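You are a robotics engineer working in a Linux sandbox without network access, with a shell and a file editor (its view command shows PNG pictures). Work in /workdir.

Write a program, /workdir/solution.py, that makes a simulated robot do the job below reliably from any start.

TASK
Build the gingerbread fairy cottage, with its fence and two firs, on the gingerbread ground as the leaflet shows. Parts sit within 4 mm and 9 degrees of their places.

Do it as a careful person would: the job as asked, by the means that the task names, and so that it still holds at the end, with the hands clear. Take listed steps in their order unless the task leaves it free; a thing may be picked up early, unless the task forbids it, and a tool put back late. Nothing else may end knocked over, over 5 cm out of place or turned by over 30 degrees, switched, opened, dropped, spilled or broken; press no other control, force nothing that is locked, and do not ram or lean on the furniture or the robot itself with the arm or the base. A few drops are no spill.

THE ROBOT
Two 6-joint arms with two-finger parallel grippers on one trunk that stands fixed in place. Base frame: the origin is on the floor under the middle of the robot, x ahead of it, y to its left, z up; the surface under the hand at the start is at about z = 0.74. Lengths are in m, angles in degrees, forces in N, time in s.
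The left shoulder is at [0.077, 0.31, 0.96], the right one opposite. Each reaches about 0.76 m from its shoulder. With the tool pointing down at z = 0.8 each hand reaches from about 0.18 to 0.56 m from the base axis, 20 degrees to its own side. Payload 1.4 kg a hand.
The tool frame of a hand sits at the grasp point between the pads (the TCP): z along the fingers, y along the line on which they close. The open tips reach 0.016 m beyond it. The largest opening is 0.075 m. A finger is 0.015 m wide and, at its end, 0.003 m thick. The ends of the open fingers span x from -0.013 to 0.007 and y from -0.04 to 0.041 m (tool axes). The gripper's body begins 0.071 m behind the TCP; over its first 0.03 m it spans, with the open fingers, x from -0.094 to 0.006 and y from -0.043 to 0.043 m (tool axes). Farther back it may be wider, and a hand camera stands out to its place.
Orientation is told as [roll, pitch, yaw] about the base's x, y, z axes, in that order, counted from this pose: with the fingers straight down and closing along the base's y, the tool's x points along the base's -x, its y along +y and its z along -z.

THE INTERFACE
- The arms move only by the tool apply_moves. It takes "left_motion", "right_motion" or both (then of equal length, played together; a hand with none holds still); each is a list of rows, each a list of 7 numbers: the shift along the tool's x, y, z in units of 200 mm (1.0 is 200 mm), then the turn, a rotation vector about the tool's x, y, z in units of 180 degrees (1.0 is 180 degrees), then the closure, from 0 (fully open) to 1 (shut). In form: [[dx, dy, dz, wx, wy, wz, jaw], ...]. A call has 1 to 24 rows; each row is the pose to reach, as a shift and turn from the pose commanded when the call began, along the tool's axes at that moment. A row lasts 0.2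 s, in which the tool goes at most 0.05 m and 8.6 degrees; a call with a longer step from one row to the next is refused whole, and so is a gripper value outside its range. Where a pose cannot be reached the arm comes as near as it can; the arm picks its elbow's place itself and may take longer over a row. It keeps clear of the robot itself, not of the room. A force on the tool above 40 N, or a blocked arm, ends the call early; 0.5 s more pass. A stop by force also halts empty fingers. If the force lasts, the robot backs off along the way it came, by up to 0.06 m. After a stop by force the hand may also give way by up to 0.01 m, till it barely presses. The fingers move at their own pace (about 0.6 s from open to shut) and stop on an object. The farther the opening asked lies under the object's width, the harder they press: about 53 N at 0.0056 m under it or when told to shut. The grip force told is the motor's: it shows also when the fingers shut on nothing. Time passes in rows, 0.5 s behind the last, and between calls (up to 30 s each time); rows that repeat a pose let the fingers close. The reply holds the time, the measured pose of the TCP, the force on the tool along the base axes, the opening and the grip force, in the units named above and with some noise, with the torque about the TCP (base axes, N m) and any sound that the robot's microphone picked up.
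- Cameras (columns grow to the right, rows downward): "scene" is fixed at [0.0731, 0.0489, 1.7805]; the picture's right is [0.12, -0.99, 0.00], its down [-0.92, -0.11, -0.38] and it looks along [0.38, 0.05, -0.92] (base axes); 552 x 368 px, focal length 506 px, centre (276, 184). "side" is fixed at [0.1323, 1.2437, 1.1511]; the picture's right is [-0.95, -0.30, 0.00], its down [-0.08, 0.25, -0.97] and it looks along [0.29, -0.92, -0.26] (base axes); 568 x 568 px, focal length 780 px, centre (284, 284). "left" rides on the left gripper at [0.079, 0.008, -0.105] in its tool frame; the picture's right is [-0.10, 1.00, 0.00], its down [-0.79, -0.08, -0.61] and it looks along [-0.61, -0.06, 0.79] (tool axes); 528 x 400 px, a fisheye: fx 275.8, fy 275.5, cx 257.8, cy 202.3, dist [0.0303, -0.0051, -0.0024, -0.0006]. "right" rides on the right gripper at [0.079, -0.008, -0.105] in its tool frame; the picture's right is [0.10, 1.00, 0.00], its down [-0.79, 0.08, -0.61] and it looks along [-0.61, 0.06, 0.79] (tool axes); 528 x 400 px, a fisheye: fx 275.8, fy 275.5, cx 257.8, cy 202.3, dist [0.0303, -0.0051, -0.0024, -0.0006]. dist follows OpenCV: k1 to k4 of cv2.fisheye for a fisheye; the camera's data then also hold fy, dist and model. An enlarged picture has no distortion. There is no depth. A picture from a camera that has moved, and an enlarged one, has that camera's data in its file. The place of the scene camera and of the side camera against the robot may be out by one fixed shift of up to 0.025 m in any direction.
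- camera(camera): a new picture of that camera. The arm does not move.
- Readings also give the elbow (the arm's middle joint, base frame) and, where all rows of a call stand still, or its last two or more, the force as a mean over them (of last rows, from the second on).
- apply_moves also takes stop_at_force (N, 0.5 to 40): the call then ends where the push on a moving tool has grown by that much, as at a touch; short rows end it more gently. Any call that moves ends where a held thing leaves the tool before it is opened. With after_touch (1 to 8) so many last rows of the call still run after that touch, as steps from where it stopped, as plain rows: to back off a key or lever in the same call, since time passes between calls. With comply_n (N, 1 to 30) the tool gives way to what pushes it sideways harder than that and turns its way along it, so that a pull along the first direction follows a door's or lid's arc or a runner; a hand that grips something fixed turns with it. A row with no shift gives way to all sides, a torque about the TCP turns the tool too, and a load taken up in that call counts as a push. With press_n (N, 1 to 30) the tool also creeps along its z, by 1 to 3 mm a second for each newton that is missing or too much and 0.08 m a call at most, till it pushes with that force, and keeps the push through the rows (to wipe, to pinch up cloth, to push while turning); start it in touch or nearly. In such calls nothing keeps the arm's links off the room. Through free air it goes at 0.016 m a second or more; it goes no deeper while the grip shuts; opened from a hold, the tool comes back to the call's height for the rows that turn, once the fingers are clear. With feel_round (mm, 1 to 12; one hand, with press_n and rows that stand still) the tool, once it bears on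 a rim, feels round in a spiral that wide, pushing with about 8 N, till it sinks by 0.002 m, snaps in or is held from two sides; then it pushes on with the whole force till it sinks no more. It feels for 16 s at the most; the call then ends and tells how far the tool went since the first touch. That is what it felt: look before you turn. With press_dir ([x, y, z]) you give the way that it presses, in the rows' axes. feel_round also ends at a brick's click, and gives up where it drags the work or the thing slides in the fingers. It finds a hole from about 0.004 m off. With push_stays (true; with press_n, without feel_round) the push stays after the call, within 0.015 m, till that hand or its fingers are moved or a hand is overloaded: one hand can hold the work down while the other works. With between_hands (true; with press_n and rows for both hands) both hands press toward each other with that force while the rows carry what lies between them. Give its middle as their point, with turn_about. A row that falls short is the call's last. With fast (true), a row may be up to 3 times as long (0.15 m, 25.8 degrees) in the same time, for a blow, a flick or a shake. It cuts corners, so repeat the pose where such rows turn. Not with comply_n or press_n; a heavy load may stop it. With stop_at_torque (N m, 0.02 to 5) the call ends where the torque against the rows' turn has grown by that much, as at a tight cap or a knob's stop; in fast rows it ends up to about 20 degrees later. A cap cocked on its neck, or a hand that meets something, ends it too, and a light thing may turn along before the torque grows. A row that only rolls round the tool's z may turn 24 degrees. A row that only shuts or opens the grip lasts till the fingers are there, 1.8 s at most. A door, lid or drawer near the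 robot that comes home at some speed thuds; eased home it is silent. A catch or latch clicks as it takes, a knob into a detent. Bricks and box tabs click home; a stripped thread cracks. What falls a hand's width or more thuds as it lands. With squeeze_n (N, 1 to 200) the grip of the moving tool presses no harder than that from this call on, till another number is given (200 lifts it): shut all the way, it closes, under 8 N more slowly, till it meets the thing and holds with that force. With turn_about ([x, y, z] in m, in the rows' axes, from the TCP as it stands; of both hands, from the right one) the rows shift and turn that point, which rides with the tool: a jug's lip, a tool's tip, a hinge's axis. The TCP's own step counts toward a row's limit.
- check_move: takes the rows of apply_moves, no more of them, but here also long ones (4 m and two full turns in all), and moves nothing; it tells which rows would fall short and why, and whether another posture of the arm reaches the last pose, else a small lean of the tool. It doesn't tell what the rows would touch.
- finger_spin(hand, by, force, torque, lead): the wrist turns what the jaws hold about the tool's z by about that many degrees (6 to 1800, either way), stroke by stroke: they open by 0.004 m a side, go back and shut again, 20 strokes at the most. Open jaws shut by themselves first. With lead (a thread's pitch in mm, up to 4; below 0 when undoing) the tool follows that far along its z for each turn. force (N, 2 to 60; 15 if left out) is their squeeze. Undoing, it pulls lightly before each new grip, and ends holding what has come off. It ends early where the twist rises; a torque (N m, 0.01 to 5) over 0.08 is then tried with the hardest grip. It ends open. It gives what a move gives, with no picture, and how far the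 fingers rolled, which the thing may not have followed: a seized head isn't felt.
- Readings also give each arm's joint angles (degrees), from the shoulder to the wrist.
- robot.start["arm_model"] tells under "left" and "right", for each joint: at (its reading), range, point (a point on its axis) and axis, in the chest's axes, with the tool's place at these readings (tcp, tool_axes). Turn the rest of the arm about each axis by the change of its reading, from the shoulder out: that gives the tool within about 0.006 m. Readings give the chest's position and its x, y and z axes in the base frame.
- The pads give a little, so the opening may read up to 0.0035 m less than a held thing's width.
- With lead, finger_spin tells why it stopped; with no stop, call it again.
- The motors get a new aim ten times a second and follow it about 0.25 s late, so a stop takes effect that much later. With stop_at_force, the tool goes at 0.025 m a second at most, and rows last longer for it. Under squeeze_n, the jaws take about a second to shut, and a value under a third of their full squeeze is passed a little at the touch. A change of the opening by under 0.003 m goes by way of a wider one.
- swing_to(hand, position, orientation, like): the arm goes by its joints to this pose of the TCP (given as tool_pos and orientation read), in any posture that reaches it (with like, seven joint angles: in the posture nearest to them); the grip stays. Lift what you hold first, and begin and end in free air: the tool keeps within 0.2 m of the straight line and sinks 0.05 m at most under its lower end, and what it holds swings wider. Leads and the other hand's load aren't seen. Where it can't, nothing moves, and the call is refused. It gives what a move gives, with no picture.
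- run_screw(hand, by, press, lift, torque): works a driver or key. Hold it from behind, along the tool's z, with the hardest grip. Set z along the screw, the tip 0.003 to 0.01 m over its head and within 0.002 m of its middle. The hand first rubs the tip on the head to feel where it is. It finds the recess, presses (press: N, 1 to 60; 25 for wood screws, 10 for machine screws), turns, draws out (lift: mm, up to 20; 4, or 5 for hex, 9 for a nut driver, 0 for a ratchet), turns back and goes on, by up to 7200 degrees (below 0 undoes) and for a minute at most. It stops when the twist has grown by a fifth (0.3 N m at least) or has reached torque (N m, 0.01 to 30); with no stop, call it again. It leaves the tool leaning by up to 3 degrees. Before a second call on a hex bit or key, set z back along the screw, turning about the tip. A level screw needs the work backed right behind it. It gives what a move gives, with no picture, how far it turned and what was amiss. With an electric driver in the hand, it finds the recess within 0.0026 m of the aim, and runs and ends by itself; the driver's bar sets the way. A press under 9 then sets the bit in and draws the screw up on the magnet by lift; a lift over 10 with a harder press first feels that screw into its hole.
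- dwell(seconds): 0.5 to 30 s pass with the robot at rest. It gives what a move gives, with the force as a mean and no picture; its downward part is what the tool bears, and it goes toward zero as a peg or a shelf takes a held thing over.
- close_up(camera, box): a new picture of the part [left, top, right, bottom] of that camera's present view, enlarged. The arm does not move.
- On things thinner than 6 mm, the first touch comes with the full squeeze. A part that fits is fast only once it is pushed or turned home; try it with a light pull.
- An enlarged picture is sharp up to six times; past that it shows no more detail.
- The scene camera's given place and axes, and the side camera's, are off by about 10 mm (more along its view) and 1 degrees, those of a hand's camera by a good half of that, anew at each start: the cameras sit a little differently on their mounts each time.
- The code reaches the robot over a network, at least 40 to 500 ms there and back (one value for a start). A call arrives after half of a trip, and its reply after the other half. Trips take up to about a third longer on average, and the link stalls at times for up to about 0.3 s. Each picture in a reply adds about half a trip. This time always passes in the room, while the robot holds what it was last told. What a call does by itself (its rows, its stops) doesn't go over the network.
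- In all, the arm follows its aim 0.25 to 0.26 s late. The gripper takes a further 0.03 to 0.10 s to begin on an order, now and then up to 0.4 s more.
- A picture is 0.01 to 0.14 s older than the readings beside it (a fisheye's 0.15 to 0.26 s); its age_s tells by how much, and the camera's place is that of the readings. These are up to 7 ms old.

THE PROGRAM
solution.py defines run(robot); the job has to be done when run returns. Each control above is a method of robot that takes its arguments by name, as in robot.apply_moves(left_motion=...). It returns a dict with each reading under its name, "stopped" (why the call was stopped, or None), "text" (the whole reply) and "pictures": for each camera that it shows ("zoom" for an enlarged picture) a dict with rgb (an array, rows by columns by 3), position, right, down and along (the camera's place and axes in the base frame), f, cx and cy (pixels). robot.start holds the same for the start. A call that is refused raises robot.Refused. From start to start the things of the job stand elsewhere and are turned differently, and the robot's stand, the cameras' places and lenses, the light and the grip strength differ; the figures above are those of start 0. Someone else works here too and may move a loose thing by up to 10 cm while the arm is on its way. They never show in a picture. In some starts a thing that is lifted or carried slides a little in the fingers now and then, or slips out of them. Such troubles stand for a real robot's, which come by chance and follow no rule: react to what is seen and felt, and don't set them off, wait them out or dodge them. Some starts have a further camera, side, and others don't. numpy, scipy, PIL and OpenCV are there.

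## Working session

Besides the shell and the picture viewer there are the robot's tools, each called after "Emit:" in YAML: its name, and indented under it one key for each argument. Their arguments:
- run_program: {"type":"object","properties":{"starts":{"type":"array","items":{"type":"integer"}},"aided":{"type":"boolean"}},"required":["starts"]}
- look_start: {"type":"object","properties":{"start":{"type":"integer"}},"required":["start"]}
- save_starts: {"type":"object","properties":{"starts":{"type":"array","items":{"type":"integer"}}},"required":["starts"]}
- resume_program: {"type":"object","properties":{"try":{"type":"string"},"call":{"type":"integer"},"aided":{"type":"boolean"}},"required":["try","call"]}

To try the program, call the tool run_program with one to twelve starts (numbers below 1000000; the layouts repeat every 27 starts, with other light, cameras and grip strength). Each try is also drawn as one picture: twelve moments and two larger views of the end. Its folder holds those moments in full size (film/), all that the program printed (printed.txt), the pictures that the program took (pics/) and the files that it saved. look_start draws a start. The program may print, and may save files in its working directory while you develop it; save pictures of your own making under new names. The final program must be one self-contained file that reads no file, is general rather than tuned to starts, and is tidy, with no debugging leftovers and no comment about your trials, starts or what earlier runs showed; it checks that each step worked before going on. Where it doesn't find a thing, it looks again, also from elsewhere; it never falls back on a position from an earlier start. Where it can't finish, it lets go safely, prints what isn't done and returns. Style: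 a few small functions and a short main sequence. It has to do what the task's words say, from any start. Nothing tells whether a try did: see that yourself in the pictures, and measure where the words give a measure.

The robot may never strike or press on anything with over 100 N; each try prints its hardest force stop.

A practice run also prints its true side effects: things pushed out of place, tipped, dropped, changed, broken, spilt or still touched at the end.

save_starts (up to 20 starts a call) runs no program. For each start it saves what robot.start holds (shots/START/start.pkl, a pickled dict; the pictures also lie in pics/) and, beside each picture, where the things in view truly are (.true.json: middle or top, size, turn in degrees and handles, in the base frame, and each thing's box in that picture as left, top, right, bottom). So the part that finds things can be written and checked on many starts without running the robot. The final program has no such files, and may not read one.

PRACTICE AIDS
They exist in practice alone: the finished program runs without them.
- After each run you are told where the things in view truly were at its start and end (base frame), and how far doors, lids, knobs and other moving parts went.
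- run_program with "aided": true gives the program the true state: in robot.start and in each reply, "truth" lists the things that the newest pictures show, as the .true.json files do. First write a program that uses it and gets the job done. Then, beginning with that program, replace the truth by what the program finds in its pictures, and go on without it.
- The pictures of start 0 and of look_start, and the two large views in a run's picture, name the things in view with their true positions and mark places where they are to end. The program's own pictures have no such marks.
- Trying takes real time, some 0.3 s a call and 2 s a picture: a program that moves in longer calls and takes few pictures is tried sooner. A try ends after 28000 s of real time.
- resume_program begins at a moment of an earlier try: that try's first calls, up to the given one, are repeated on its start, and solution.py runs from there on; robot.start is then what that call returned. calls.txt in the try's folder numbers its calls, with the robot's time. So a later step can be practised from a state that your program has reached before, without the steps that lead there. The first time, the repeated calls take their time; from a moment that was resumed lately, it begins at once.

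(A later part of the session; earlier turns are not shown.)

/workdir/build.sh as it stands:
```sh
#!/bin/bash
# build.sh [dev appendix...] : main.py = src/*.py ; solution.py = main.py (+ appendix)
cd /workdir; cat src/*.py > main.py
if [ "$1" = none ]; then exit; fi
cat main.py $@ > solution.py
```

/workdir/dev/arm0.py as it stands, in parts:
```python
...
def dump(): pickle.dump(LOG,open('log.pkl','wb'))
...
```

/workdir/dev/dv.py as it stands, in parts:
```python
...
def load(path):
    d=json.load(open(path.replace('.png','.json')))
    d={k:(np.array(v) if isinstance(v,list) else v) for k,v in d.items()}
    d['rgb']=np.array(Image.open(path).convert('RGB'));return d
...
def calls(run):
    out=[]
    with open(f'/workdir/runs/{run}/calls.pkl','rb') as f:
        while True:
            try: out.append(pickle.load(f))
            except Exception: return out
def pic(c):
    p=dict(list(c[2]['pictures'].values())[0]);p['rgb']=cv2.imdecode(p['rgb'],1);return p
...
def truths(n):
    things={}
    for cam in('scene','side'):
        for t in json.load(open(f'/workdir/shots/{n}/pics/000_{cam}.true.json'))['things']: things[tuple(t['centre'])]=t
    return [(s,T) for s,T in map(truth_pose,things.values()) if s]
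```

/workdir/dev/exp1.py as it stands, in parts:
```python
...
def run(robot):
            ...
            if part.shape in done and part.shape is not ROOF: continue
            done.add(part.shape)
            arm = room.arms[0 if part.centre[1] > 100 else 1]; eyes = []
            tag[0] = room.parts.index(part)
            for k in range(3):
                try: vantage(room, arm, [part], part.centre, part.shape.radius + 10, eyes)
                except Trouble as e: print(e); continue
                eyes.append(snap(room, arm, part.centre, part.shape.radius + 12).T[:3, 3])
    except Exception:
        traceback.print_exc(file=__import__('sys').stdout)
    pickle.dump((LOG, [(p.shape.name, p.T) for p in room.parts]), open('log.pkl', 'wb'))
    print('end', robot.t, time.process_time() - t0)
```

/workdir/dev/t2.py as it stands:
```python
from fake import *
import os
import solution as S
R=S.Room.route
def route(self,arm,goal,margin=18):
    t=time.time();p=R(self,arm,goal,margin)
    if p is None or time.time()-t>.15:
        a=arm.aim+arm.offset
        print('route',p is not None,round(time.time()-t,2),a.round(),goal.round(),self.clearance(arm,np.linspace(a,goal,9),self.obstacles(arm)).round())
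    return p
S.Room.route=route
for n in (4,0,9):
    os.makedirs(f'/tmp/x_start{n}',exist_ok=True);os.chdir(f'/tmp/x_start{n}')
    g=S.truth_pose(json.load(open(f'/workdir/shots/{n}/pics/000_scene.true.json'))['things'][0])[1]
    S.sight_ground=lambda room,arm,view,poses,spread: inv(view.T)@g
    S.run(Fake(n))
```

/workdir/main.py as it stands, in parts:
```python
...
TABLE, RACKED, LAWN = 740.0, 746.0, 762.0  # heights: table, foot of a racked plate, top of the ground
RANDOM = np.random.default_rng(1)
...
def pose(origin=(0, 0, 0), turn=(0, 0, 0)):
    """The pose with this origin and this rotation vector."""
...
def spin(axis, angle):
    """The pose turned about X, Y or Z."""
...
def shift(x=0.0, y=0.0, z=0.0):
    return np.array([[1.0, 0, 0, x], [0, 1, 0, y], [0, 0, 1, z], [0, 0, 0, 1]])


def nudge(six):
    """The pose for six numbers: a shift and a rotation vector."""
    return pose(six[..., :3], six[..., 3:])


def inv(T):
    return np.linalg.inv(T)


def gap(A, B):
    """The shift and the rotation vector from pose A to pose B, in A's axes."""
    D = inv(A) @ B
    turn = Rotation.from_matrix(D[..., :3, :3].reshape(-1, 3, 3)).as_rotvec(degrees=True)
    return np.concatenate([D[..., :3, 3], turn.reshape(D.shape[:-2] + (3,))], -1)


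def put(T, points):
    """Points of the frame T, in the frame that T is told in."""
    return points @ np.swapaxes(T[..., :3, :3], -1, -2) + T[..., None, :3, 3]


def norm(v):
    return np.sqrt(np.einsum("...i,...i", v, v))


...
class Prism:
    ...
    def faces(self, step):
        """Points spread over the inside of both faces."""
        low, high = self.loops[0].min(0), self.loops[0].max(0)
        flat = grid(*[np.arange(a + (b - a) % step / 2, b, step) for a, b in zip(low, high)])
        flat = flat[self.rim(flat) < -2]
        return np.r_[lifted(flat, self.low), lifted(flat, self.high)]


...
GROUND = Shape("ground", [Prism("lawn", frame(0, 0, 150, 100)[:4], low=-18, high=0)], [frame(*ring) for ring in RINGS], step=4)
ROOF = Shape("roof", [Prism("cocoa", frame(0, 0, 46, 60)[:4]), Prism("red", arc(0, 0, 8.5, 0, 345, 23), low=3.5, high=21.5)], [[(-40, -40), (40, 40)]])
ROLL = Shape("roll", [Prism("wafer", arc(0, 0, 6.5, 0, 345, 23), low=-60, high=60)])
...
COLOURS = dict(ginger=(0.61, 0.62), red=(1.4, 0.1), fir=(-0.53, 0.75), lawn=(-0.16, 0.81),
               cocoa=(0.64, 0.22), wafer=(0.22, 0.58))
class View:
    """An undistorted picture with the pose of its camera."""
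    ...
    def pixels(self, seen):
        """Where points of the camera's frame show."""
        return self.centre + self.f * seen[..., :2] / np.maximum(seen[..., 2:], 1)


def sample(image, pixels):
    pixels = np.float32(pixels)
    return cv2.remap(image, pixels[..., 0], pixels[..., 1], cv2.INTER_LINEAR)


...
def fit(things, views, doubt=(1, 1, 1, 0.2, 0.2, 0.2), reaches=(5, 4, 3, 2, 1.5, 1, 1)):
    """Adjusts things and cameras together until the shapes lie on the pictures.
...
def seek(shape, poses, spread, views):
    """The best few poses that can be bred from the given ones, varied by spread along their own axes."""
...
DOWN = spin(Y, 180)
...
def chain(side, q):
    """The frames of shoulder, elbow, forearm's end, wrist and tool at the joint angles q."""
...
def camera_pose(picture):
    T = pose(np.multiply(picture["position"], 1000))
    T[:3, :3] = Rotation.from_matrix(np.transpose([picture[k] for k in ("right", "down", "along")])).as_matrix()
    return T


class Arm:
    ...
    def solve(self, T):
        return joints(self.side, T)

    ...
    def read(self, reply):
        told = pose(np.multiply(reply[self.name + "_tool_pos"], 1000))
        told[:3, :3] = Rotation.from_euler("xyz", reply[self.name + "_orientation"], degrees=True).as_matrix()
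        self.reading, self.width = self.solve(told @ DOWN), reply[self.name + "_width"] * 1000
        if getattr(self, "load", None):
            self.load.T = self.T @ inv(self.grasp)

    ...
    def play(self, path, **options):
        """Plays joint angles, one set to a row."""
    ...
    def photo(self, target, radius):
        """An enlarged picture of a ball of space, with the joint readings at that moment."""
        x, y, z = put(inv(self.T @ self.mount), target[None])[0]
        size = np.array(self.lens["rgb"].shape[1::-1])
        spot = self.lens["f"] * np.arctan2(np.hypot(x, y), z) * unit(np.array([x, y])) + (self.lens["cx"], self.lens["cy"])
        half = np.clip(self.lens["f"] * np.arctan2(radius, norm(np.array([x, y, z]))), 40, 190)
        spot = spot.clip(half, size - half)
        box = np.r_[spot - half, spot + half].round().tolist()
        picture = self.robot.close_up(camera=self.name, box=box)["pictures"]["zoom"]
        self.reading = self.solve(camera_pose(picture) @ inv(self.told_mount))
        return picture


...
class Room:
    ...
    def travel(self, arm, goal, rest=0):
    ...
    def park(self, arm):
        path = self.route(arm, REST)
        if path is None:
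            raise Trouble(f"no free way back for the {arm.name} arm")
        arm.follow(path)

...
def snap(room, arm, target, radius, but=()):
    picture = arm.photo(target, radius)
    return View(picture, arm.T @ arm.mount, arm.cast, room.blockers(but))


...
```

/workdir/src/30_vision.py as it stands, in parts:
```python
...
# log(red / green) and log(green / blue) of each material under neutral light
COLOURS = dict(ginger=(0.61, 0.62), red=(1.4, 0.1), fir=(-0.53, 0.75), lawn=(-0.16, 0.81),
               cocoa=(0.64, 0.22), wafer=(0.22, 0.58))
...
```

View /workdir/v/a.png

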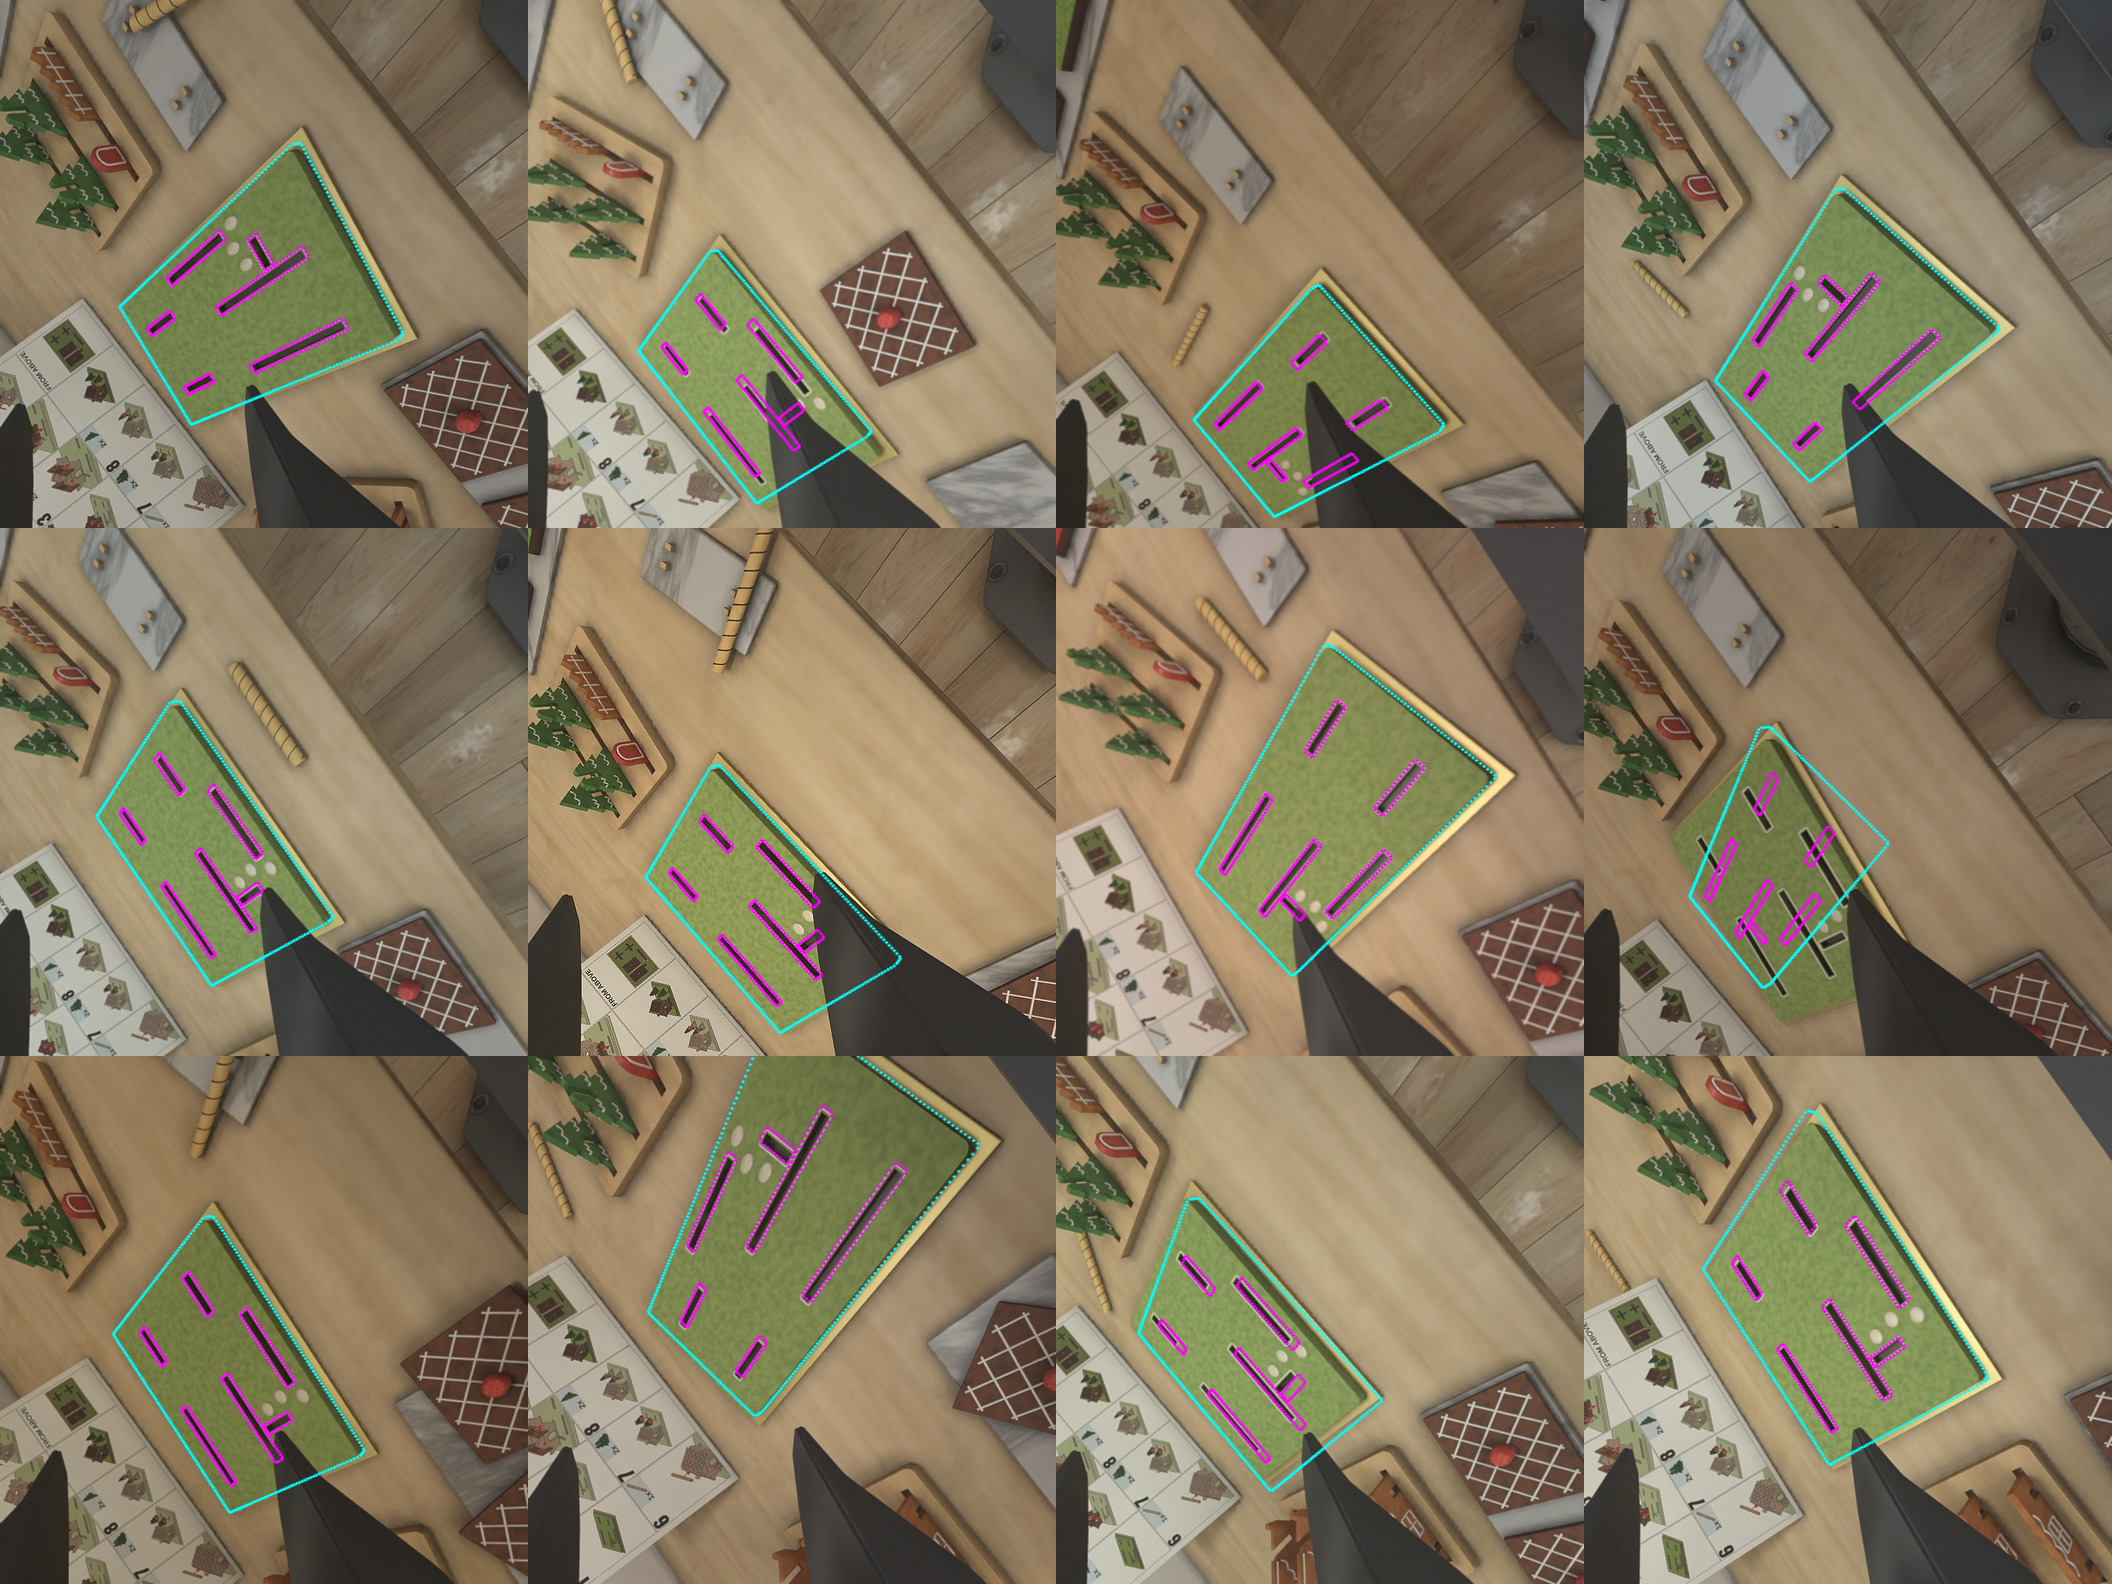

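```bash
cd /workdir/dev; cat > t3.py <<'E'
from dv import *
M.COLOURS['lawn']=(-.1,.55)
stats={}
for n in range(12):
    C=[c for c in calls(f'008_start{n}') if c[0]=='close_up']
    tr=truths(n);G=tr[0][1];row={}
    for c in C[:12:3]:
        p=pic(c);v=View(p,camera_pose(p))
        P=seek(GROUND,G@nudge(RANDOM.normal(size=(8000,6))*(30,30,10,2,2,3)),np.array([6,6,10,2,2,3]),[v])
        (T,),(q,)=fit([(GROUND,P[0],(30,30,30,6,6,6))],[v],doubt=[1e-3]*6,reaches=(8,6,4,3,2,1.5,1,1))
        row.setdefault('q',[]).append(round(float(q),2))
        if q<.4: continue
        v.T=G@inv(T)@v.T
        for s,T in tr:
            for pr in s.prisms:
                pts=put(T,pr.faces(3) if s is not ROLL else np.outer(np.arange(-50,50,3),Z));pts=pts[pts[:,2]>(LAWN+3 if s not in(GROUND,ROOF,ROLL) else 0)]
                if s is GROUND: pts=pts[pts[:,2]>LAWN-1]
                uv=v.pixels(put(inv(v.T),pts));uv=uv[((uv>3)&(uv<524)).all(1)]
                if len(uv)>12:
                    L=sample(v.layers,uv[None])[0];L=L[norm(L[:,:2])>.25]
                    if len(L)>10: row.setdefault(pr.colour,[]).append(np.median(L[:,:3],0))
    print(n,row.pop('q'),' '.join(f"{k}:{np.median(row[k],0)}" for k in sorted(row)))
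E
python3 t3.py
```

```text
0 [0.77, 0.8, 0.74, 0.71] cocoa:[0.32 0.19 2.1 ] fir:[-0.26  0.49  2.22] ginger:[0.4  0.4  2.18] lawn:[-0.11  0.51  2.46] red:[0.69 0.17 2.12] wafer:[0.14 0.28 2.42]
1 [0.57, 0.8, 0.7, 0.6] cocoa:[0.31 0.18 2.2 ] fir:[-0.15  0.39  2.38] ginger:[0.32 0.35 2.33] lawn:[-0.11  0.5   2.53] red:[0.43 0.16 2.27] wafer:[0.16 0.4  2.53]
2 [0.62, 0.69, 0.53, 0.67] cocoa:[0.34 0.2  2.05] fir:[-0.16  0.5   2.13] ginger:[0.42 0.4  2.12] lawn:[-0.07  0.55  2.44] red:[0.58 0.2  2.05] wafer:[0.21 0.45 2.47]
3 [0.71, 0.74, 0.81, 0.73] cocoa:[0.29 0.15 2.13] fir:[-0.28  0.45  2.2 ] ginger:[0.37 0.36 2.19] lawn:[-0.14  0.47  2.48] red:[0.63 0.14 2.1 ] wafer:[0.15 0.37 2.5 ]
4 [0.65, 0.71, 0.63, 0.64] cocoa:[0.3  0.17 2.14] fir:[-0.22  0.44  2.19] ginger:[0.39 0.39 2.18] lawn:[-0.13  0.49  2.5 ] red:[0.68 0.12 2.14] wafer:[0.15 0.39 2.51]
5 [0.67, 0.78, 0.8, 0.71] cocoa:[0.31 0.21 2.17] fir:[-0.19  0.54  2.22] ginger:[0.32 0.33 2.25] lawn:[-0.07  0.56  2.52] red:[0.54 0.22 2.19] wafer:[0.21 0.46 2.49]
6 [0.71, 0.65, 0.76, 0.59] cocoa:[0.37 0.18 2.14] fir:[-0.07  0.4   2.32] ginger:[0.37 0.32 2.32] lawn:[-0.05  0.51  2.51] red:[0.44 0.16 2.34] wafer:[0.23 0.41 2.54]
7 [0.62, 0.71, 0.78, 0.74] cocoa:[0.36 0.2  2.04] fir:[-0.15  0.47  2.13] ginger:[0.33 0.3  2.17] lawn:[-0.07  0.53  2.4 ] red:[0.54 0.18 2.12] wafer:[0.23 0.44 2.31]
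8 [0.68, 0.76, 0.6, 0.83] cocoa:[0.32 0.2  2.11] fir:[-0.17  0.53  2.13] ginger:[0.34 0.34 2.19] lawn:[-0.07  0.57  2.43] red:[0.7  0.16 2.05] wafer:[0.22 0.46 2.39]
9 [0.85, 0.83, 0.92, 0.69] cocoa:[0.34 0.18 2.09] fir:[-0.21  0.49  2.23] ginger:[0.43 0.39 2.17] lawn:[-0.08  0.52  2.47] red:[0.62 0.18 2.12] wafer:[0.21 0.43 2.51]
10 [0.69, 0.72, 0.67, 0.64] cocoa:[0.3  0.19 2.15] fir:[-0.2   0.46  2.29] ginger:[0.39 0.39 2.22] lawn:[-0.12  0.51  2.53] red:[0.68 0.15 2.19] wafer:[0.17 0.42 2.51]
11 [0.68, 0.68, 0.76, 0.72] cocoa:[0.3  0.17 2.13] fir:[-0.19  0.45  2.35] ginger:[0.38 0.37 2.26] lawn:[-0.11  0.51  2.55] red:[0.45 0.19 2.28] wafer:[0.17 0.41 2.57]
```

```bash
cd /workdir; sed -i 's/lawn=(-0.16, 0.81)/lawn=(-0.1, 0.56)/' src/30_vision.py; python3 - <<'E'
s=open('dev/exp1.py').read()
s=s.replace('''    except Exception:''','''        tag[0] = 'stroke'; ST = []
        for arm in room.arms: room.park(arm)
        for arm, spot, yaw, tilt in ((room.arms[0], (60, 20), 20, 0), (room.arms[1], (0, -40), -70, 25))[::1 if start % 2 else -1][:1]:
            T0 = pose((min(room.ground.T[0, 3] + spot[0], 520), room.ground.T[1, 3] + spot[1], 880)) @ spin(Z, yaw) @ spin(Y, -tilt) @ DOWN
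            room.travel(arm, arm.solve(T0))
            for kind in 'ABCD':
                for k in range(6):
                    T = pose(np.r_[RANDOM.normal(size=2), 0]) @ T0
                    at = lambda h: arm.solve(shift(z=h) @ T)
                    kick = np.array([1, 0, 0, 0, 1, 1]); e = np.array([.5, .7, 1.2, .8, .8, .8])
                    if kind == 'A': rows = [at(8), at(8), at(4), at(0)]
                    if kind == 'B': rows = [at(8) + kick * .7, at(8) + kick * .7, at(4), at(0)]
                    if kind == 'C': rows = [at(5) + e * (-1) ** j * (1 - j / 6) for j in range(6)] + [at(5), at(0)]
                    if kind == 'D': rows = [at(0) + e * (-1) ** j * (1 - j / 6) for j in range(6)] + [at(0)]
                    arm.play(rows); a = arm.q; 
                    if k < 3: snap(room, arm, room.ground.T[:3, 3] * .5 + T0[:3, 3] * (.5, .5, .5 * LAWN / 880), 110)
                    b = arm.q
                    arm.play([at(-4), at(-8)]); c = arm.q
                    ST.append((arm.side, kind, at(0), a, b, at(-8), c))
        pickle.dump(ST, open('strokes.pkl', 'wb'))
    except Exception:''')
open('dev/exp1.py','w').write(s)
E
./build.sh dev/rec.py dev/exp1.py; cd dev; python3 t2.py | grep -v ^route
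```

```text
cal 95.60000000000001 [array([0., 0., 0., 0., 0., 0.]), array([0., 0., 0., 0., 0., 0.])] [522.  49. 762.] 2.7465334009999998
end 402.39999999999986 12.012250473
cal 98.2 [array([0., 0., 0., 0., 0., 0.]), array([0., 0., 0., 0., 0., 0.])] [470.  77. 762.] 2.1666156510000008
end 403.7999999999999 13.669907793
cal 90.6 [array([0., 0., 0., 0., 0., 0.]), array([0., 0., 0., 0., 0., 0.])] [359. -22. 762.] 1.4524515559999998
end 397.7999999999998 16.807080483
```

Emit:
run_program:
  starts: [1,6,7,10]

```text
start 1: the program ran to its end; ended at 295 s after 171 calls; force stops 0; side effects: none; picture: runs/009_start1/film.png
truly, at the start (base frame, m): gingerbread ground middle [0.528, 0.126, 0.751], turned -88.0 degrees; doorway gable middle [0.576, 0.446, 0.811], turned -83.0 degrees; window gable middle [0.625, 0.452, 0.811], turned -83.0 degrees; cottage door middle [0.454, -0.169, 0.775], turned -69.0 degrees; cottage fence middle [0.488, -0.26, 0.771], turned -69.0 degrees; cottage wall middle [0.472, 0.433, 0.776], turned -83.0 degrees; forked fir half middle [0.504, -0.161, 0.788], turned -69.0 degrees; pointed fir half middle [0.551, -0.143, 0.792], turned -69.0 degrees; cottage wall middle [0.521, 0.439, 0.776], turned -83.0 degrees; forked fir half middle [0.54, -0.258, 0.788], turned -69.0 degrees; pointed fir half middle [0.587, -0.241, 0.792], turned -69.0 degrees; cottage roof middle [0.322, 0.551, 0.76], turned 102.0 degrees; cottage roof middle [0.331, 0.152, 0.752], turned -6.0 degrees; wafer ridge roll middle [0.366, -0.278, 0.754], turned -25.0 degrees; marble roof board middle [0.348, 0.456, 0.744], turned -86.0 degrees; moss brownie middle [0.388, -0.43, 0.758], turned -90.0 degrees
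truly, at the end (base frame, m): gingerbread ground middle [0.528, 0.126, 0.751], turned -88.0 degrees; doorway gable middle [0.576, 0.446, 0.811], turned -83.0 degrees; window gable middle [0.625, 0.452, 0.811], turned -83.0 degrees; cottage door middle [0.454, -0.169, 0.775], turned -69.0 degrees; cottage fence middle [0.488, -0.26, 0.771], turned -69.0 degrees; cottage wall middle [0.472, 0.433, 0.776], turned -83.0 degrees; forked fir half middle [0.504, -0.161, 0.788], turned -69.0 degrees; pointed fir half middle [0.551, -0.143, 0.792], turned -69.0 degrees; cottage wall middle [0.521, 0.439, 0.776], turned -83.0 degrees; forked fir half middle [0.54, -0.258, 0.788], turned -69.0 degrees; pointed fir half middle [0.587, -0.241, 0.792], turned -69.0 degrees; cottage roof middle [0.322, 0.551, 0.76], turned 102.0 degrees; cottage roof middle [0.331, 0.152, 0.752], turned -6.0 degrees; wafer ridge roll middle [0.366, -0.278, 0.754], turned -25.0 degrees; fairy cottage leaflet middle [0.789, 0.059, 0.873], turned -83.0 degrees; gable drying rack middle [0.546, 0.442, 0.749], turned -83.0 degrees
truly, parts that move: green brownie box right front ear turns from 90 (shut) to 0 (open) degrees: -0 at the start, -0 to -0 on the way, -0 at the end
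cal 82.0 [array([-0.8,  0.6, -0.3,  1.6,  0.2, -1. ]), array([ 1.4,  0.5, -0.4, -0.2,  2. ,  0.8])] [524.  133.6 759.4] 14.185737768
end 295.0 31.531207610000003

start 6: the program ran to its end; ended at 195 s after 110 calls; force stops 0; side effects: none; picture: runs/009_start6/film.png
truly, at the start (base frame, m): gingerbread ground middle [0.402, 0.057, 0.751], turned -165.0 degrees; doorway gable middle [0.501, 0.368, 0.811], turned -77.0 degrees; window gable middle [0.55, 0.38, 0.811], turned -77.0 degrees; cottage door middle [0.429, -0.195, 0.775], turned -74.0 degrees; cottage fence middle [0.456, -0.288, 0.771], turned -74.0 degrees; cottage wall middle [0.4, 0.344, 0.776], turned -77.0 degrees; forked fir half middle [0.479, -0.19, 0.788], turned -74.0 degrees; pointed fir half middle [0.527, -0.176, 0.792], turned -74.0 degrees; cottage wall middle [0.448, 0.356, 0.776], turned -77.0 degrees; forked fir half middle [0.509, -0.29, 0.788], turned -74.0 degrees; pointed fir half middle [0.557, -0.276, 0.792], turned -74.0 degrees; cottage roof middle [0.266, 0.437, 0.76], turned 2.0 degrees; cottage roof middle [0.27, 0.287, 0.76], turned 2.0 degrees; wafer ridge roll middle [0.364, -0.176, 0.747], turned -172.0 degrees; marble roof board middle [0.268, 0.362, 0.744], turned -88.0 degrees; moss brownie middle [0.338, -0.48, 0.758], turned -90.0 degrees
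truly, at the end (base frame, m): gingerbread ground middle [0.402, 0.057, 0.751], turned -165.0 degrees; doorway gable middle [0.501, 0.368, 0.811], turned -77.0 degrees; window gable middle [0.55, 0.38, 0.811], turned -77.0 degrees; cottage door middle [0.429, -0.195, 0.775], turned -74.0 degrees; cottage fence middle [0.456, -0.288, 0.771], turned -74.0 degrees; cottage wall middle [0.4, 0.344, 0.776], turned -77.0 degrees; forked fir half middle [0.479, -0.19, 0.788], turned -74.0 degrees; pointed fir half middle [0.527, -0.176, 0.792], turned -74.0 degrees; cottage wall middle [0.448, 0.356, 0.776], turned -77.0 degrees; forked fir half middle [0.509, -0.29, 0.788], turned -74.0 degrees; pointed fir half middle [0.557, -0.276, 0.792], turned -74.0 degrees; cottage roof middle [0.266, 0.437, 0.76], turned 2.0 degrees; cottage roof middle [0.27, 0.287, 0.76], turned 2.0 degrees; wafer ridge roll middle [0.364, -0.176, 0.747], turned -172.0 degrees; moss brownie middle [0.338, -0.48, 0.758], turned -90.0 degrees; marble roof board middle [0.268, 0.362, 0.744], turned -88.0 degrees
cal 75.3 [array([-3.7,  0.4,  0.4, -0.7, -2. ,  4.5]), array([ 2.1,  0.2, -0.3, -6. , -0.4, -3.2])] [414.5  70.7 761.3] 15.79046855
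Traceback (most recent call last):
  File "solution.py", line 888, in run
    room.travel(arm, arm.solve(T0))
    ~~~~~~~~~~~^^^^^^^^^^^^^^^^^^^^
  File "solution.py", line 666, in travel
    arm.follow(path, rest=rest)
    ~~~~~~~~~~^^^^^^^^^^^^^^^^^
  File "solution.py", line 558, in follow
    self.play(np.transpose([np.interp(rows / rows[-1] * marks[-1], marks, column) for column in path.T]))
    ~~~~~~~~~^^^^^^^^^^^^^^^^^^^^^^^^^^^^^^^^^^^^^^^^^^^^^^^^^^^^^^^^^^^^^^^^^^^^^^^^^^^^^^^^^^^^^^^^^^^^
  File "solution.py", line 548, in play
    raise Trouble(f"the {self.name} arm was stopped: {reply['stopped'] or 'out of reach'}")
<run_path>.Trouble: the right arm was stopped: out of reach
end 194.7 30.309180222000002

start 7: the program ran to its end; ended at 199 s after 118 calls; force stops 1, the hardest at 40 N; side effects: none; picture: runs/009_start7/film.png
truly, at the start (base frame, m): gingerbread ground middle [0.495, 0.099, 0.751], turned -95.0 degrees; doorway gable middle [0.568, 0.428, 0.811], turned -88.0 degrees; window gable middle [0.617, 0.429, 0.811], turned -88.0 degrees; cottage door middle [0.458, -0.128, 0.775], turned -90.0 degrees; cottage fence middle [0.458, -0.225, 0.771], turned -90.0 degrees; cottage wall middle [0.463, 0.424, 0.776], turned -88.0 degrees; forked fir half middle [0.508, -0.138, 0.788], turned -90.0 degrees; pointed fir half middle [0.558, -0.138, 0.792], turned -90.0 degrees; cottage wall middle [0.513, 0.426, 0.776], turned -88.0 degrees; forked fir half middle [0.508, -0.242, 0.788], turned -90.0 degrees; pointed fir half middle [0.558, -0.242, 0.792], turned -90.0 degrees; cottage roof middle [0.328, 0.52, 0.76], turned 133.0 degrees; cottage roof middle [0.344, 0.354, 0.76], turned 4.0 degrees; wafer ridge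 roll middle [0.648, -0.346, 0.746], turned 123.0 degrees; moss brownie middle [0.388, -0.43, 0.758], turned -90.0 degrees; marble brownie board middle [0.448, -0.43, 0.744], turned -90.0 degrees
truly, at the end (base frame, m): gingerbread ground middle [0.495, 0.099, 0.751], turned -95.0 degrees; doorway gable middle [0.568, 0.428, 0.811], turned -88.0 degrees; window gable middle [0.617, 0.429, 0.811], turned -88.0 degrees; cottage door middle [0.458, -0.128, 0.775], turned -90.0 degrees; cottage fence middle [0.458, -0.225, 0.771], turned -90.0 degrees; cottage wall middle [0.463, 0.424, 0.776], turned -88.0 degrees; forked fir half middle [0.508, -0.138, 0.788], turned -90.0 degrees; pointed fir half middle [0.558, -0.138, 0.792], turned -90.0 degrees; cottage wall middle [0.513, 0.426, 0.776], turned -88.0 degrees; forked fir half middle [0.508, -0.242, 0.788], turned -90.0 degrees; pointed fir half middle [0.558, -0.242, 0.792], turned -90.0 degrees; cottage roof middle [0.328, 0.52, 0.76], turned 133.0 degrees; cottage roof middle [0.344, 0.354, 0.76], turned 4.0 degrees; wafer ridge roll middle [0.648, -0.346, 0.746], turned 123.0 degrees; fairy cottage leaflet middle [0.786, 0.223, 0.873], turned -82.0 degrees; gable drying rack middle [0.538, 0.427, 0.749], turned -88.0 degrees
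truly, parts that move: green brownie box left front ear turns from 90 (shut) to 0 (open) degrees: -0 at the start, -0 to -0 on the way, -0 at the end
cal 79.0 [array([-2.8,  0.6, -0. ,  5.7, -0.6,  0.7]), array([ 1.2,  0.3,  0.2,  0.4, -1.4,  2.5])] [480.9 115.  761.9] 16.594994555
Traceback (most recent call last):
  File "solution.py", line 901, in run
    arm.play([at(-4), at(-8)]); c = arm.q
    ~~~~~~~~^^^^^^^^^^^^^^^^^^
  File "solution.py", line 548, in play
    raise Trouble(f"the {self.name} arm was stopped: {reply['stopped'] or 'out of reach'}")
<run_path>.Trouble: the left arm was stopped: stopped in row 2 (left hand): the force on the tool passed its limit at 40 N (the readings are from after the stop); the commanded pose is now the measured one
end 199.2 33.648001979

start 10: the program ran to its end; ended at 206 s after 112 calls; force stops 0; side effects: none; picture: runs/009_start10/film.png
truly, at the start (base frame, m): gingerbread ground middle [0.518, 0.013, 0.751], turned -88.0 degrees; doorway gable middle [0.555, 0.296, 0.811], turned -93.0 degrees; window gable middle [0.605, 0.293, 0.811], turned -93.0 degrees; cottage door middle [0.44, -0.235, 0.775], turned -89.0 degrees; cottage fence middle [0.441, -0.332, 0.771], turned -89.0 degrees; cottage wall middle [0.451, 0.301, 0.776], turned -93.0 degrees; forked fir half middle [0.49, -0.244, 0.788], turned -89.0 degrees; pointed fir half middle [0.54, -0.243, 0.792], turned -89.0 degrees; cottage wall middle [0.501, 0.298, 0.776], turned -93.0 degrees; forked fir half middle [0.491, -0.348, 0.788], turned -89.0 degrees; pointed fir half middle [0.541, -0.347, 0.792], turned -89.0 degrees; cottage roof middle [0.35, 0.423, 0.76], turned -5.0 degrees; cottage roof middle [0.337, 0.273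, 0.76], turned -5.0 degrees; wafer ridge roll middle [0.627, -0.235, 0.746], turned -33.0 degrees; marble roof board middle [0.344, 0.348, 0.744], turned -95.0 degrees; moss brownie middle [0.388, -0.53, 0.758], turned -90.0 degrees
truly, at the end (base frame, m): gingerbread ground middle [0.518, 0.013, 0.751], turned -88.0 degrees; doorway gable middle [0.555, 0.296, 0.811], turned -93.0 degrees; window gable middle [0.605, 0.293, 0.811], turned -93.0 degrees; cottage door middle [0.44, -0.235, 0.775], turned -89.0 degrees; cottage fence middle [0.441, -0.332, 0.771], turned -89.0 degrees; cottage wall middle [0.451, 0.301, 0.776], turned -93.0 degrees; forked fir half middle [0.49, -0.244, 0.788], turned -89.0 degrees; pointed fir half middle [0.54, -0.243, 0.792], turned -89.0 degrees; cottage wall middle [0.501, 0.298, 0.776], turned -93.0 degrees; forked fir half middle [0.491, -0.348, 0.788], turned -89.0 degrees; pointed fir half middle [0.541, -0.347, 0.792], turned -89.0 degrees; cottage roof middle [0.35, 0.423, 0.76], turned -5.0 degrees; cottage roof middle [0.337, 0.273, 0.76], turned -5.0 degrees; wafer ridge roll middle [0.627, -0.235, 0.746], turned -33.0 degrees; moss brownie middle [0.388, -0.53, 0.758], turned -90.0 degrees; marble wafer board middle [0.348, -0.28, 0.748], turned -90.0 degrees
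cal 78.0 [array([-0.7, -0. , -0.5,  0.6,  3.9, -2.7]), array([ 1.3,  0.2, -0.5, -3.2, -1.2,  5.6])] [526.2  32.5 762.1] 17.005753495
Traceback (most recent call last):
  File "solution.py", line 888, in run
    room.travel(arm, arm.solve(T0))
    ~~~~~~~~~~~^^^^^^^^^^^^^^^^^^^^
  File "solution.py", line 666, in travel
    arm.follow(path, rest=rest)
    ~~~~~~~~~~^^^^^^^^^^^^^^^^^
  File "solution.py", line 558, in follow
    self.play(np.transpose([np.interp(rows / rows[-1] * marks[-1], marks, column) for column in path.T]))
    ~~~~~~~~~^^^^^^^^^^^^^^^^^^^^^^^^^^^^^^^^^^^^^^^^^^^^^^^^^^^^^^^^^^^^^^^^^^^^^^^^^^^^^^^^^^^^^^^^^^^^
  File "solution.py", line 548, in play
    raise Trouble(f"the {self.name} arm was stopped: {reply['stopped'] or 'out of reach'}")
<run_path>.Trouble: the right arm was stopped: out of reach
end 205.9 34.820963486000004
```

```bash
cd /workdir/dev; cat > t4.py <<'E'
from dv import *
C=calls('009_start7')
for c in C[-12:]:
    if c[0]=='apply_moves': print(c[2]['left_joint angles'],c[2]['left_contact_force'],c[2]['stopped'] and c[2]['stopped'][:30])
for n in (6,10):
    C=calls(f'009_start{n}');c=[c for c in C if c[0]=='apply_moves'][-1];print(c[2]['right_joint angles'],[(k,v) for k,v in c[2].items() if 'reach' in k])
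for n in (1,6,7,10):
    cal,G=pickle.load(open(f'../runs/009_start{n}/cal.pkl','rb'))
    print(n,gap(truths(n)[0][1],G))
    for h,side in(('left',1),('right',-1)):
        off,mount,told,S=cal[h];print(' ',h,off,gap(told,mount))
        for r,seen in S: print('     ',r.round(),gap(G,chain(side,r+off)[-1]@mount@seen))
E
python3 t4.py
```

```text
[9.4, 56.1, 0.0, 65.2, 80.6, 110.1, -11.0] [-0.3, -0.2, 0.6] None
[9.4, 56.1, 0.0, 65.2, 80.6, 110.1, -11.0] [-0.7, 0.6, 0.9] None
[-32.0, -10.1, 0.0, 84.7, 74.6, 91.0, -30.6] [2.7, 0.5, 2.5] None
[-31.9, -10.1, 0.0, 84.7, 74.6, 91.0, -30.5] [1.4, 0.3, 0.5] None
[19.4, 69.0, 0.0, 18.8, 72.4, 90.4, 35.9] [-3.9, 1.7, -2.3] None
[19.3, 72.6, 0.0, 24.6, 71.1, 90.4, 35.8] [-33.1, 11.1, -11.6] None
[19.2, 70.7, 0.0, 31.5, 67.4, 90.2, 35.8] [-9.4, 2.6, 0.4] stopped in row 2 (left hand): 
[-29.7, -3.5, 0.0, 79.8, 87.8, 92.2, -13.4] [('right hand out of reach, approached as far as the arm can', 'row 2 (row 2: joint 4 at its end (1 is at the shoulder); short by 0.01 m and 2.0 degrees)')]
[-17.3, 11.4, 0.0, 67.6, 87.9, 97.6, 1.1] [('right hand out of reach, approached as far as the arm can', 'row 4 (row 4: joint 4 at its end (1 is at the shoulder); short by 0.011 m and 2.0 degrees)')]
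1 [-7.72 -3.71 -2.62 -0.49  0.15  0.57]
  left [-0.81  0.56 -0.26  1.58  0.24 -1.01] [ 4.99  0.32 -1.68  0.16  0.1  -0.14]
      [ 18. -24. 105.  65.  66.  70.] [ 0.96  0.1  -0.84 -0.24 -0.21 -0.1 ]
      [ 35.  42.  35.  80. 105. -76.] [-0.42 -0.24 -0.64  0.04 -0.06 -0.08]
      [  62.   10.  121.   17.  137. -108.] [ 0.19 -0.75  1.28 -0.04 -0.25  0.01]
      [-11.  57.  43.  74.  35.  49.] [-0.91  0.12  0.26  0.11  0.    0.23]
      [ 49.  20.  81.  80. 133.  59.] [-0.25  0.7   0.73 -0.03  0.21 -0.24]
      [-11.  23.  87.  44.  56. -58.] [ 0.01  0.01 -0.63  0.03 -0.05  0.  ]
  right [ 1.37  0.54 -0.36 -0.23  1.95  0.75] [ 2.55 -1.79 -1.35  0.04  0.09 -0.03]
      [23. 22. 84. 48. 74. 27.] [-1.24  0.85 -2.51 -0.19  0.16  0.2 ]
      [  61.   23.   96.   29.  120. -106.] [ 0.14 -0.5   0.93 -0.2  -0.04 -0.06]
      [ 40.  53.  40.  55.  82. -99.] [ 1.25 -0.29  0.59  0.18  0.18  0.04]
      [ 29.  -2. 138. -12.  72.  90.] [ 0.74  1.17 -0.92 -0.15  0.06 -0.1 ]
      [ 49.  47.  35.  67. 100. 102.] [-0.58 -0.22  0.11 -0.02  0.18 -0.04]
      [10. 59. 41. 56. 34. 98.] [ 0.15 -0.68  0.17  0.27 -0.06  0.15]
6 [-15.67  -9.99  -0.73  -0.23  -0.31   2.43]
  left [-3.65  0.39  0.44 -0.68 -2.02  4.55] [  1.61  -0.59 -14.91   0.03   0.77   0.09]
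      [ 18. -24. 105.  65.  66.  70.] [ 0.76  0.47 -0.53 -0.15 -0.14 -0.02]
      [ 48.  42.  51.  78. 106. -71.] [-1.74  0.29  0.77  0.15 -0.18 -0.11]
      [ 59. -22. 133.  43. 113. -83.] [ 0.4   0.44  0.08 -0.27  0.26  0.04]
      [ 14.   1. 107.  72.  66. -68.] [ 1.32 -0.65 -0.44  0.24 -0.04  0.22]
      [ 57.  22.  82.  62. 111.  53.] [-0.23  2.07  1.16 -0.27  0.04  0.17]
      [ 9. 47. 57. 77. 52. 69.] [-0.15 -0.4  -0.75  0.29  0.2   0.2 ]
  right [ 2.06  0.21 -0.28 -6.01 -0.44 -3.19] [ -4.16   0.65 -12.    -0.02  -0.11  -0.06]
      [  11.   21.   84.   77.   56. -104.] [ 0.89 -0.87 -0.38 -0.09  0.07  0.02]
      [ 50.   8. 108.  36.  99.  87.] [ 0.96 -1.37 -0.17  0.04 -0.16  0.  ]
      [  9. -12. 137.  24.  36.  10.] [-1.9  -0.36 -3.19  0.1  -0.05 -0.11]
      [ 64.  35.  65.  81. 117. -27.] [ 0.83 -0.73  0.89 -0.02 -0.1   0.06]
      [ 60.  -3. 123.  16. 111. -92.] [-0.54  1.07  0.44 -0.03  0.06 -0.28]
      [23. 43. 54. 80. 48. 27.] [-2.09  0.57  0.45 -0.17 -0.08 -0.2 ]
7 [-14.76 -15.46  -0.07  -0.41   0.26   1.91]
  left [-2.78  0.58 -0.05  5.66 -0.56  0.72] [-0.5   2.4   5.03  0.19 -0.14 -0.13]
      [ 58.  -2.  66.  79. 110. 109.] [ 0.04  0.74  0.76 -0.13 -0.01  0.35]
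      [-17.  -0. 131.  15.  41.  77.] [-0.58 -0.99  0.5   0.1  -0.01  0.13]
      [ 42.  49.  41.  71. 111. -64.] [-0.06  0.49  0.29  0.01  0.   -0.02]
      [ 50. -10. 137.   3. 120. -96.] [ 0.52  0.38  0.44 -0.08  0.15  0.17]
      [   4.    9.  102.   42.   57. -107.] [ 1.36 -0.08 -0.62  0.18 -0.18 -0.02]
      [ 23. -12. 118.  36.  94.   8.] [ 0.42 -0.7  -0.81 -0.18  0.09 -0.03]
  right [ 1.22  0.32  0.24  0.35 -1.38  2.48] [ 3.88 -2.57  5.73 -0.6  -0.2  -0.19]
      [15. 32. 80. 56. 44. 48.] [-0.7  -0.4  -1.    0.07  0.03 -0.23]
      [ 74.  26.  97.  23. 134. -85.] [ 0.13 -0.85  0.64 -0.24 -0.04 -0.06]
      [  49.  -14.  160.  -40.   91. -106.] [-0.38  0.24 -2.47  0.26 -0.25 -0.13]
      [ 61.  42.  44.  81. 103. -27.] [-0.76 -0.54  1.86 -0.13  0.11 -0.08]
      [  33.   29.   74.   41.   65. -102.] [ 0.66  2.03  0.54  0.17  0.35 -0.03]
      [ 37.  -9. 139.  -8.  76.  98.] [-0.39  0.26 -0.91 -0.33 -0.03  0.04]
10 [-19.25   8.85   0.1   -0.19   0.24   1.76]
  left [-0.68 -0.03 -0.48  0.56  3.85 -2.75] [ 2.68 -1.49 -3.25  0.06 -0.06 -0.01]
      [ 17. -24. 105.  65.  65.  69.] [ 2.21 -0.97 -1.21 -0.15 -0.05 -0.22]
      [ 46.  50.  40.  68. 108. -93.] [ 0.04 -0.37 -0.5   0.11 -0.16 -0.09]
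      [ 49.  -3. 135.  -4. 108. -94.] [ 0.06  0.07  1.23 -0.5   0.17  0.22]
      [ 8. 53. 35. 74. 44. 56.] [0.19 0.57 0.43 0.38 0.15 0.2 ]
      [ 50.  36.  62.  81. 114.  99.] [-0.05  0.53 -0.04  0.03 -0.17 -0.16]
      [ -7.   3. 133.   2.  31.  75.] [-1.95 -0.02 -0.   -0.18  0.39  0.2 ]
  right [ 1.33  0.17 -0.47 -3.22 -1.16  5.61] [ 2.33  5.16 11.21 -0.08  0.1   0.28]
      [  3.  33.  71.  72.  43. -38.] [-2.49  0.16 -1.47  0.18  0.14  0.07]
      [ 58.   3. 122.  11. 134. -69.] [-0.06 -0.    0.51  0.14 -0.   -0.03]
      [ 55.  36.  66.  76. 132.  58.] [ 0.17  0.02  0.43 -0.01 -0.04 -0.03]
      [ 16.  -6. 137.  -4.  67. 111.] [ 0.29 -0.28  0.12 -0.14  0.02 -0.06]
      [ 11.  31.  86.  63.  52. 107.] [ 1.41  0.56  1.12  0.02 -0.04 -0.14]
      [ 36.   5. 104.  45.  95.  41.] [-0.47 -0.34 -0.89 -0.1  -0.12  0.07]
```

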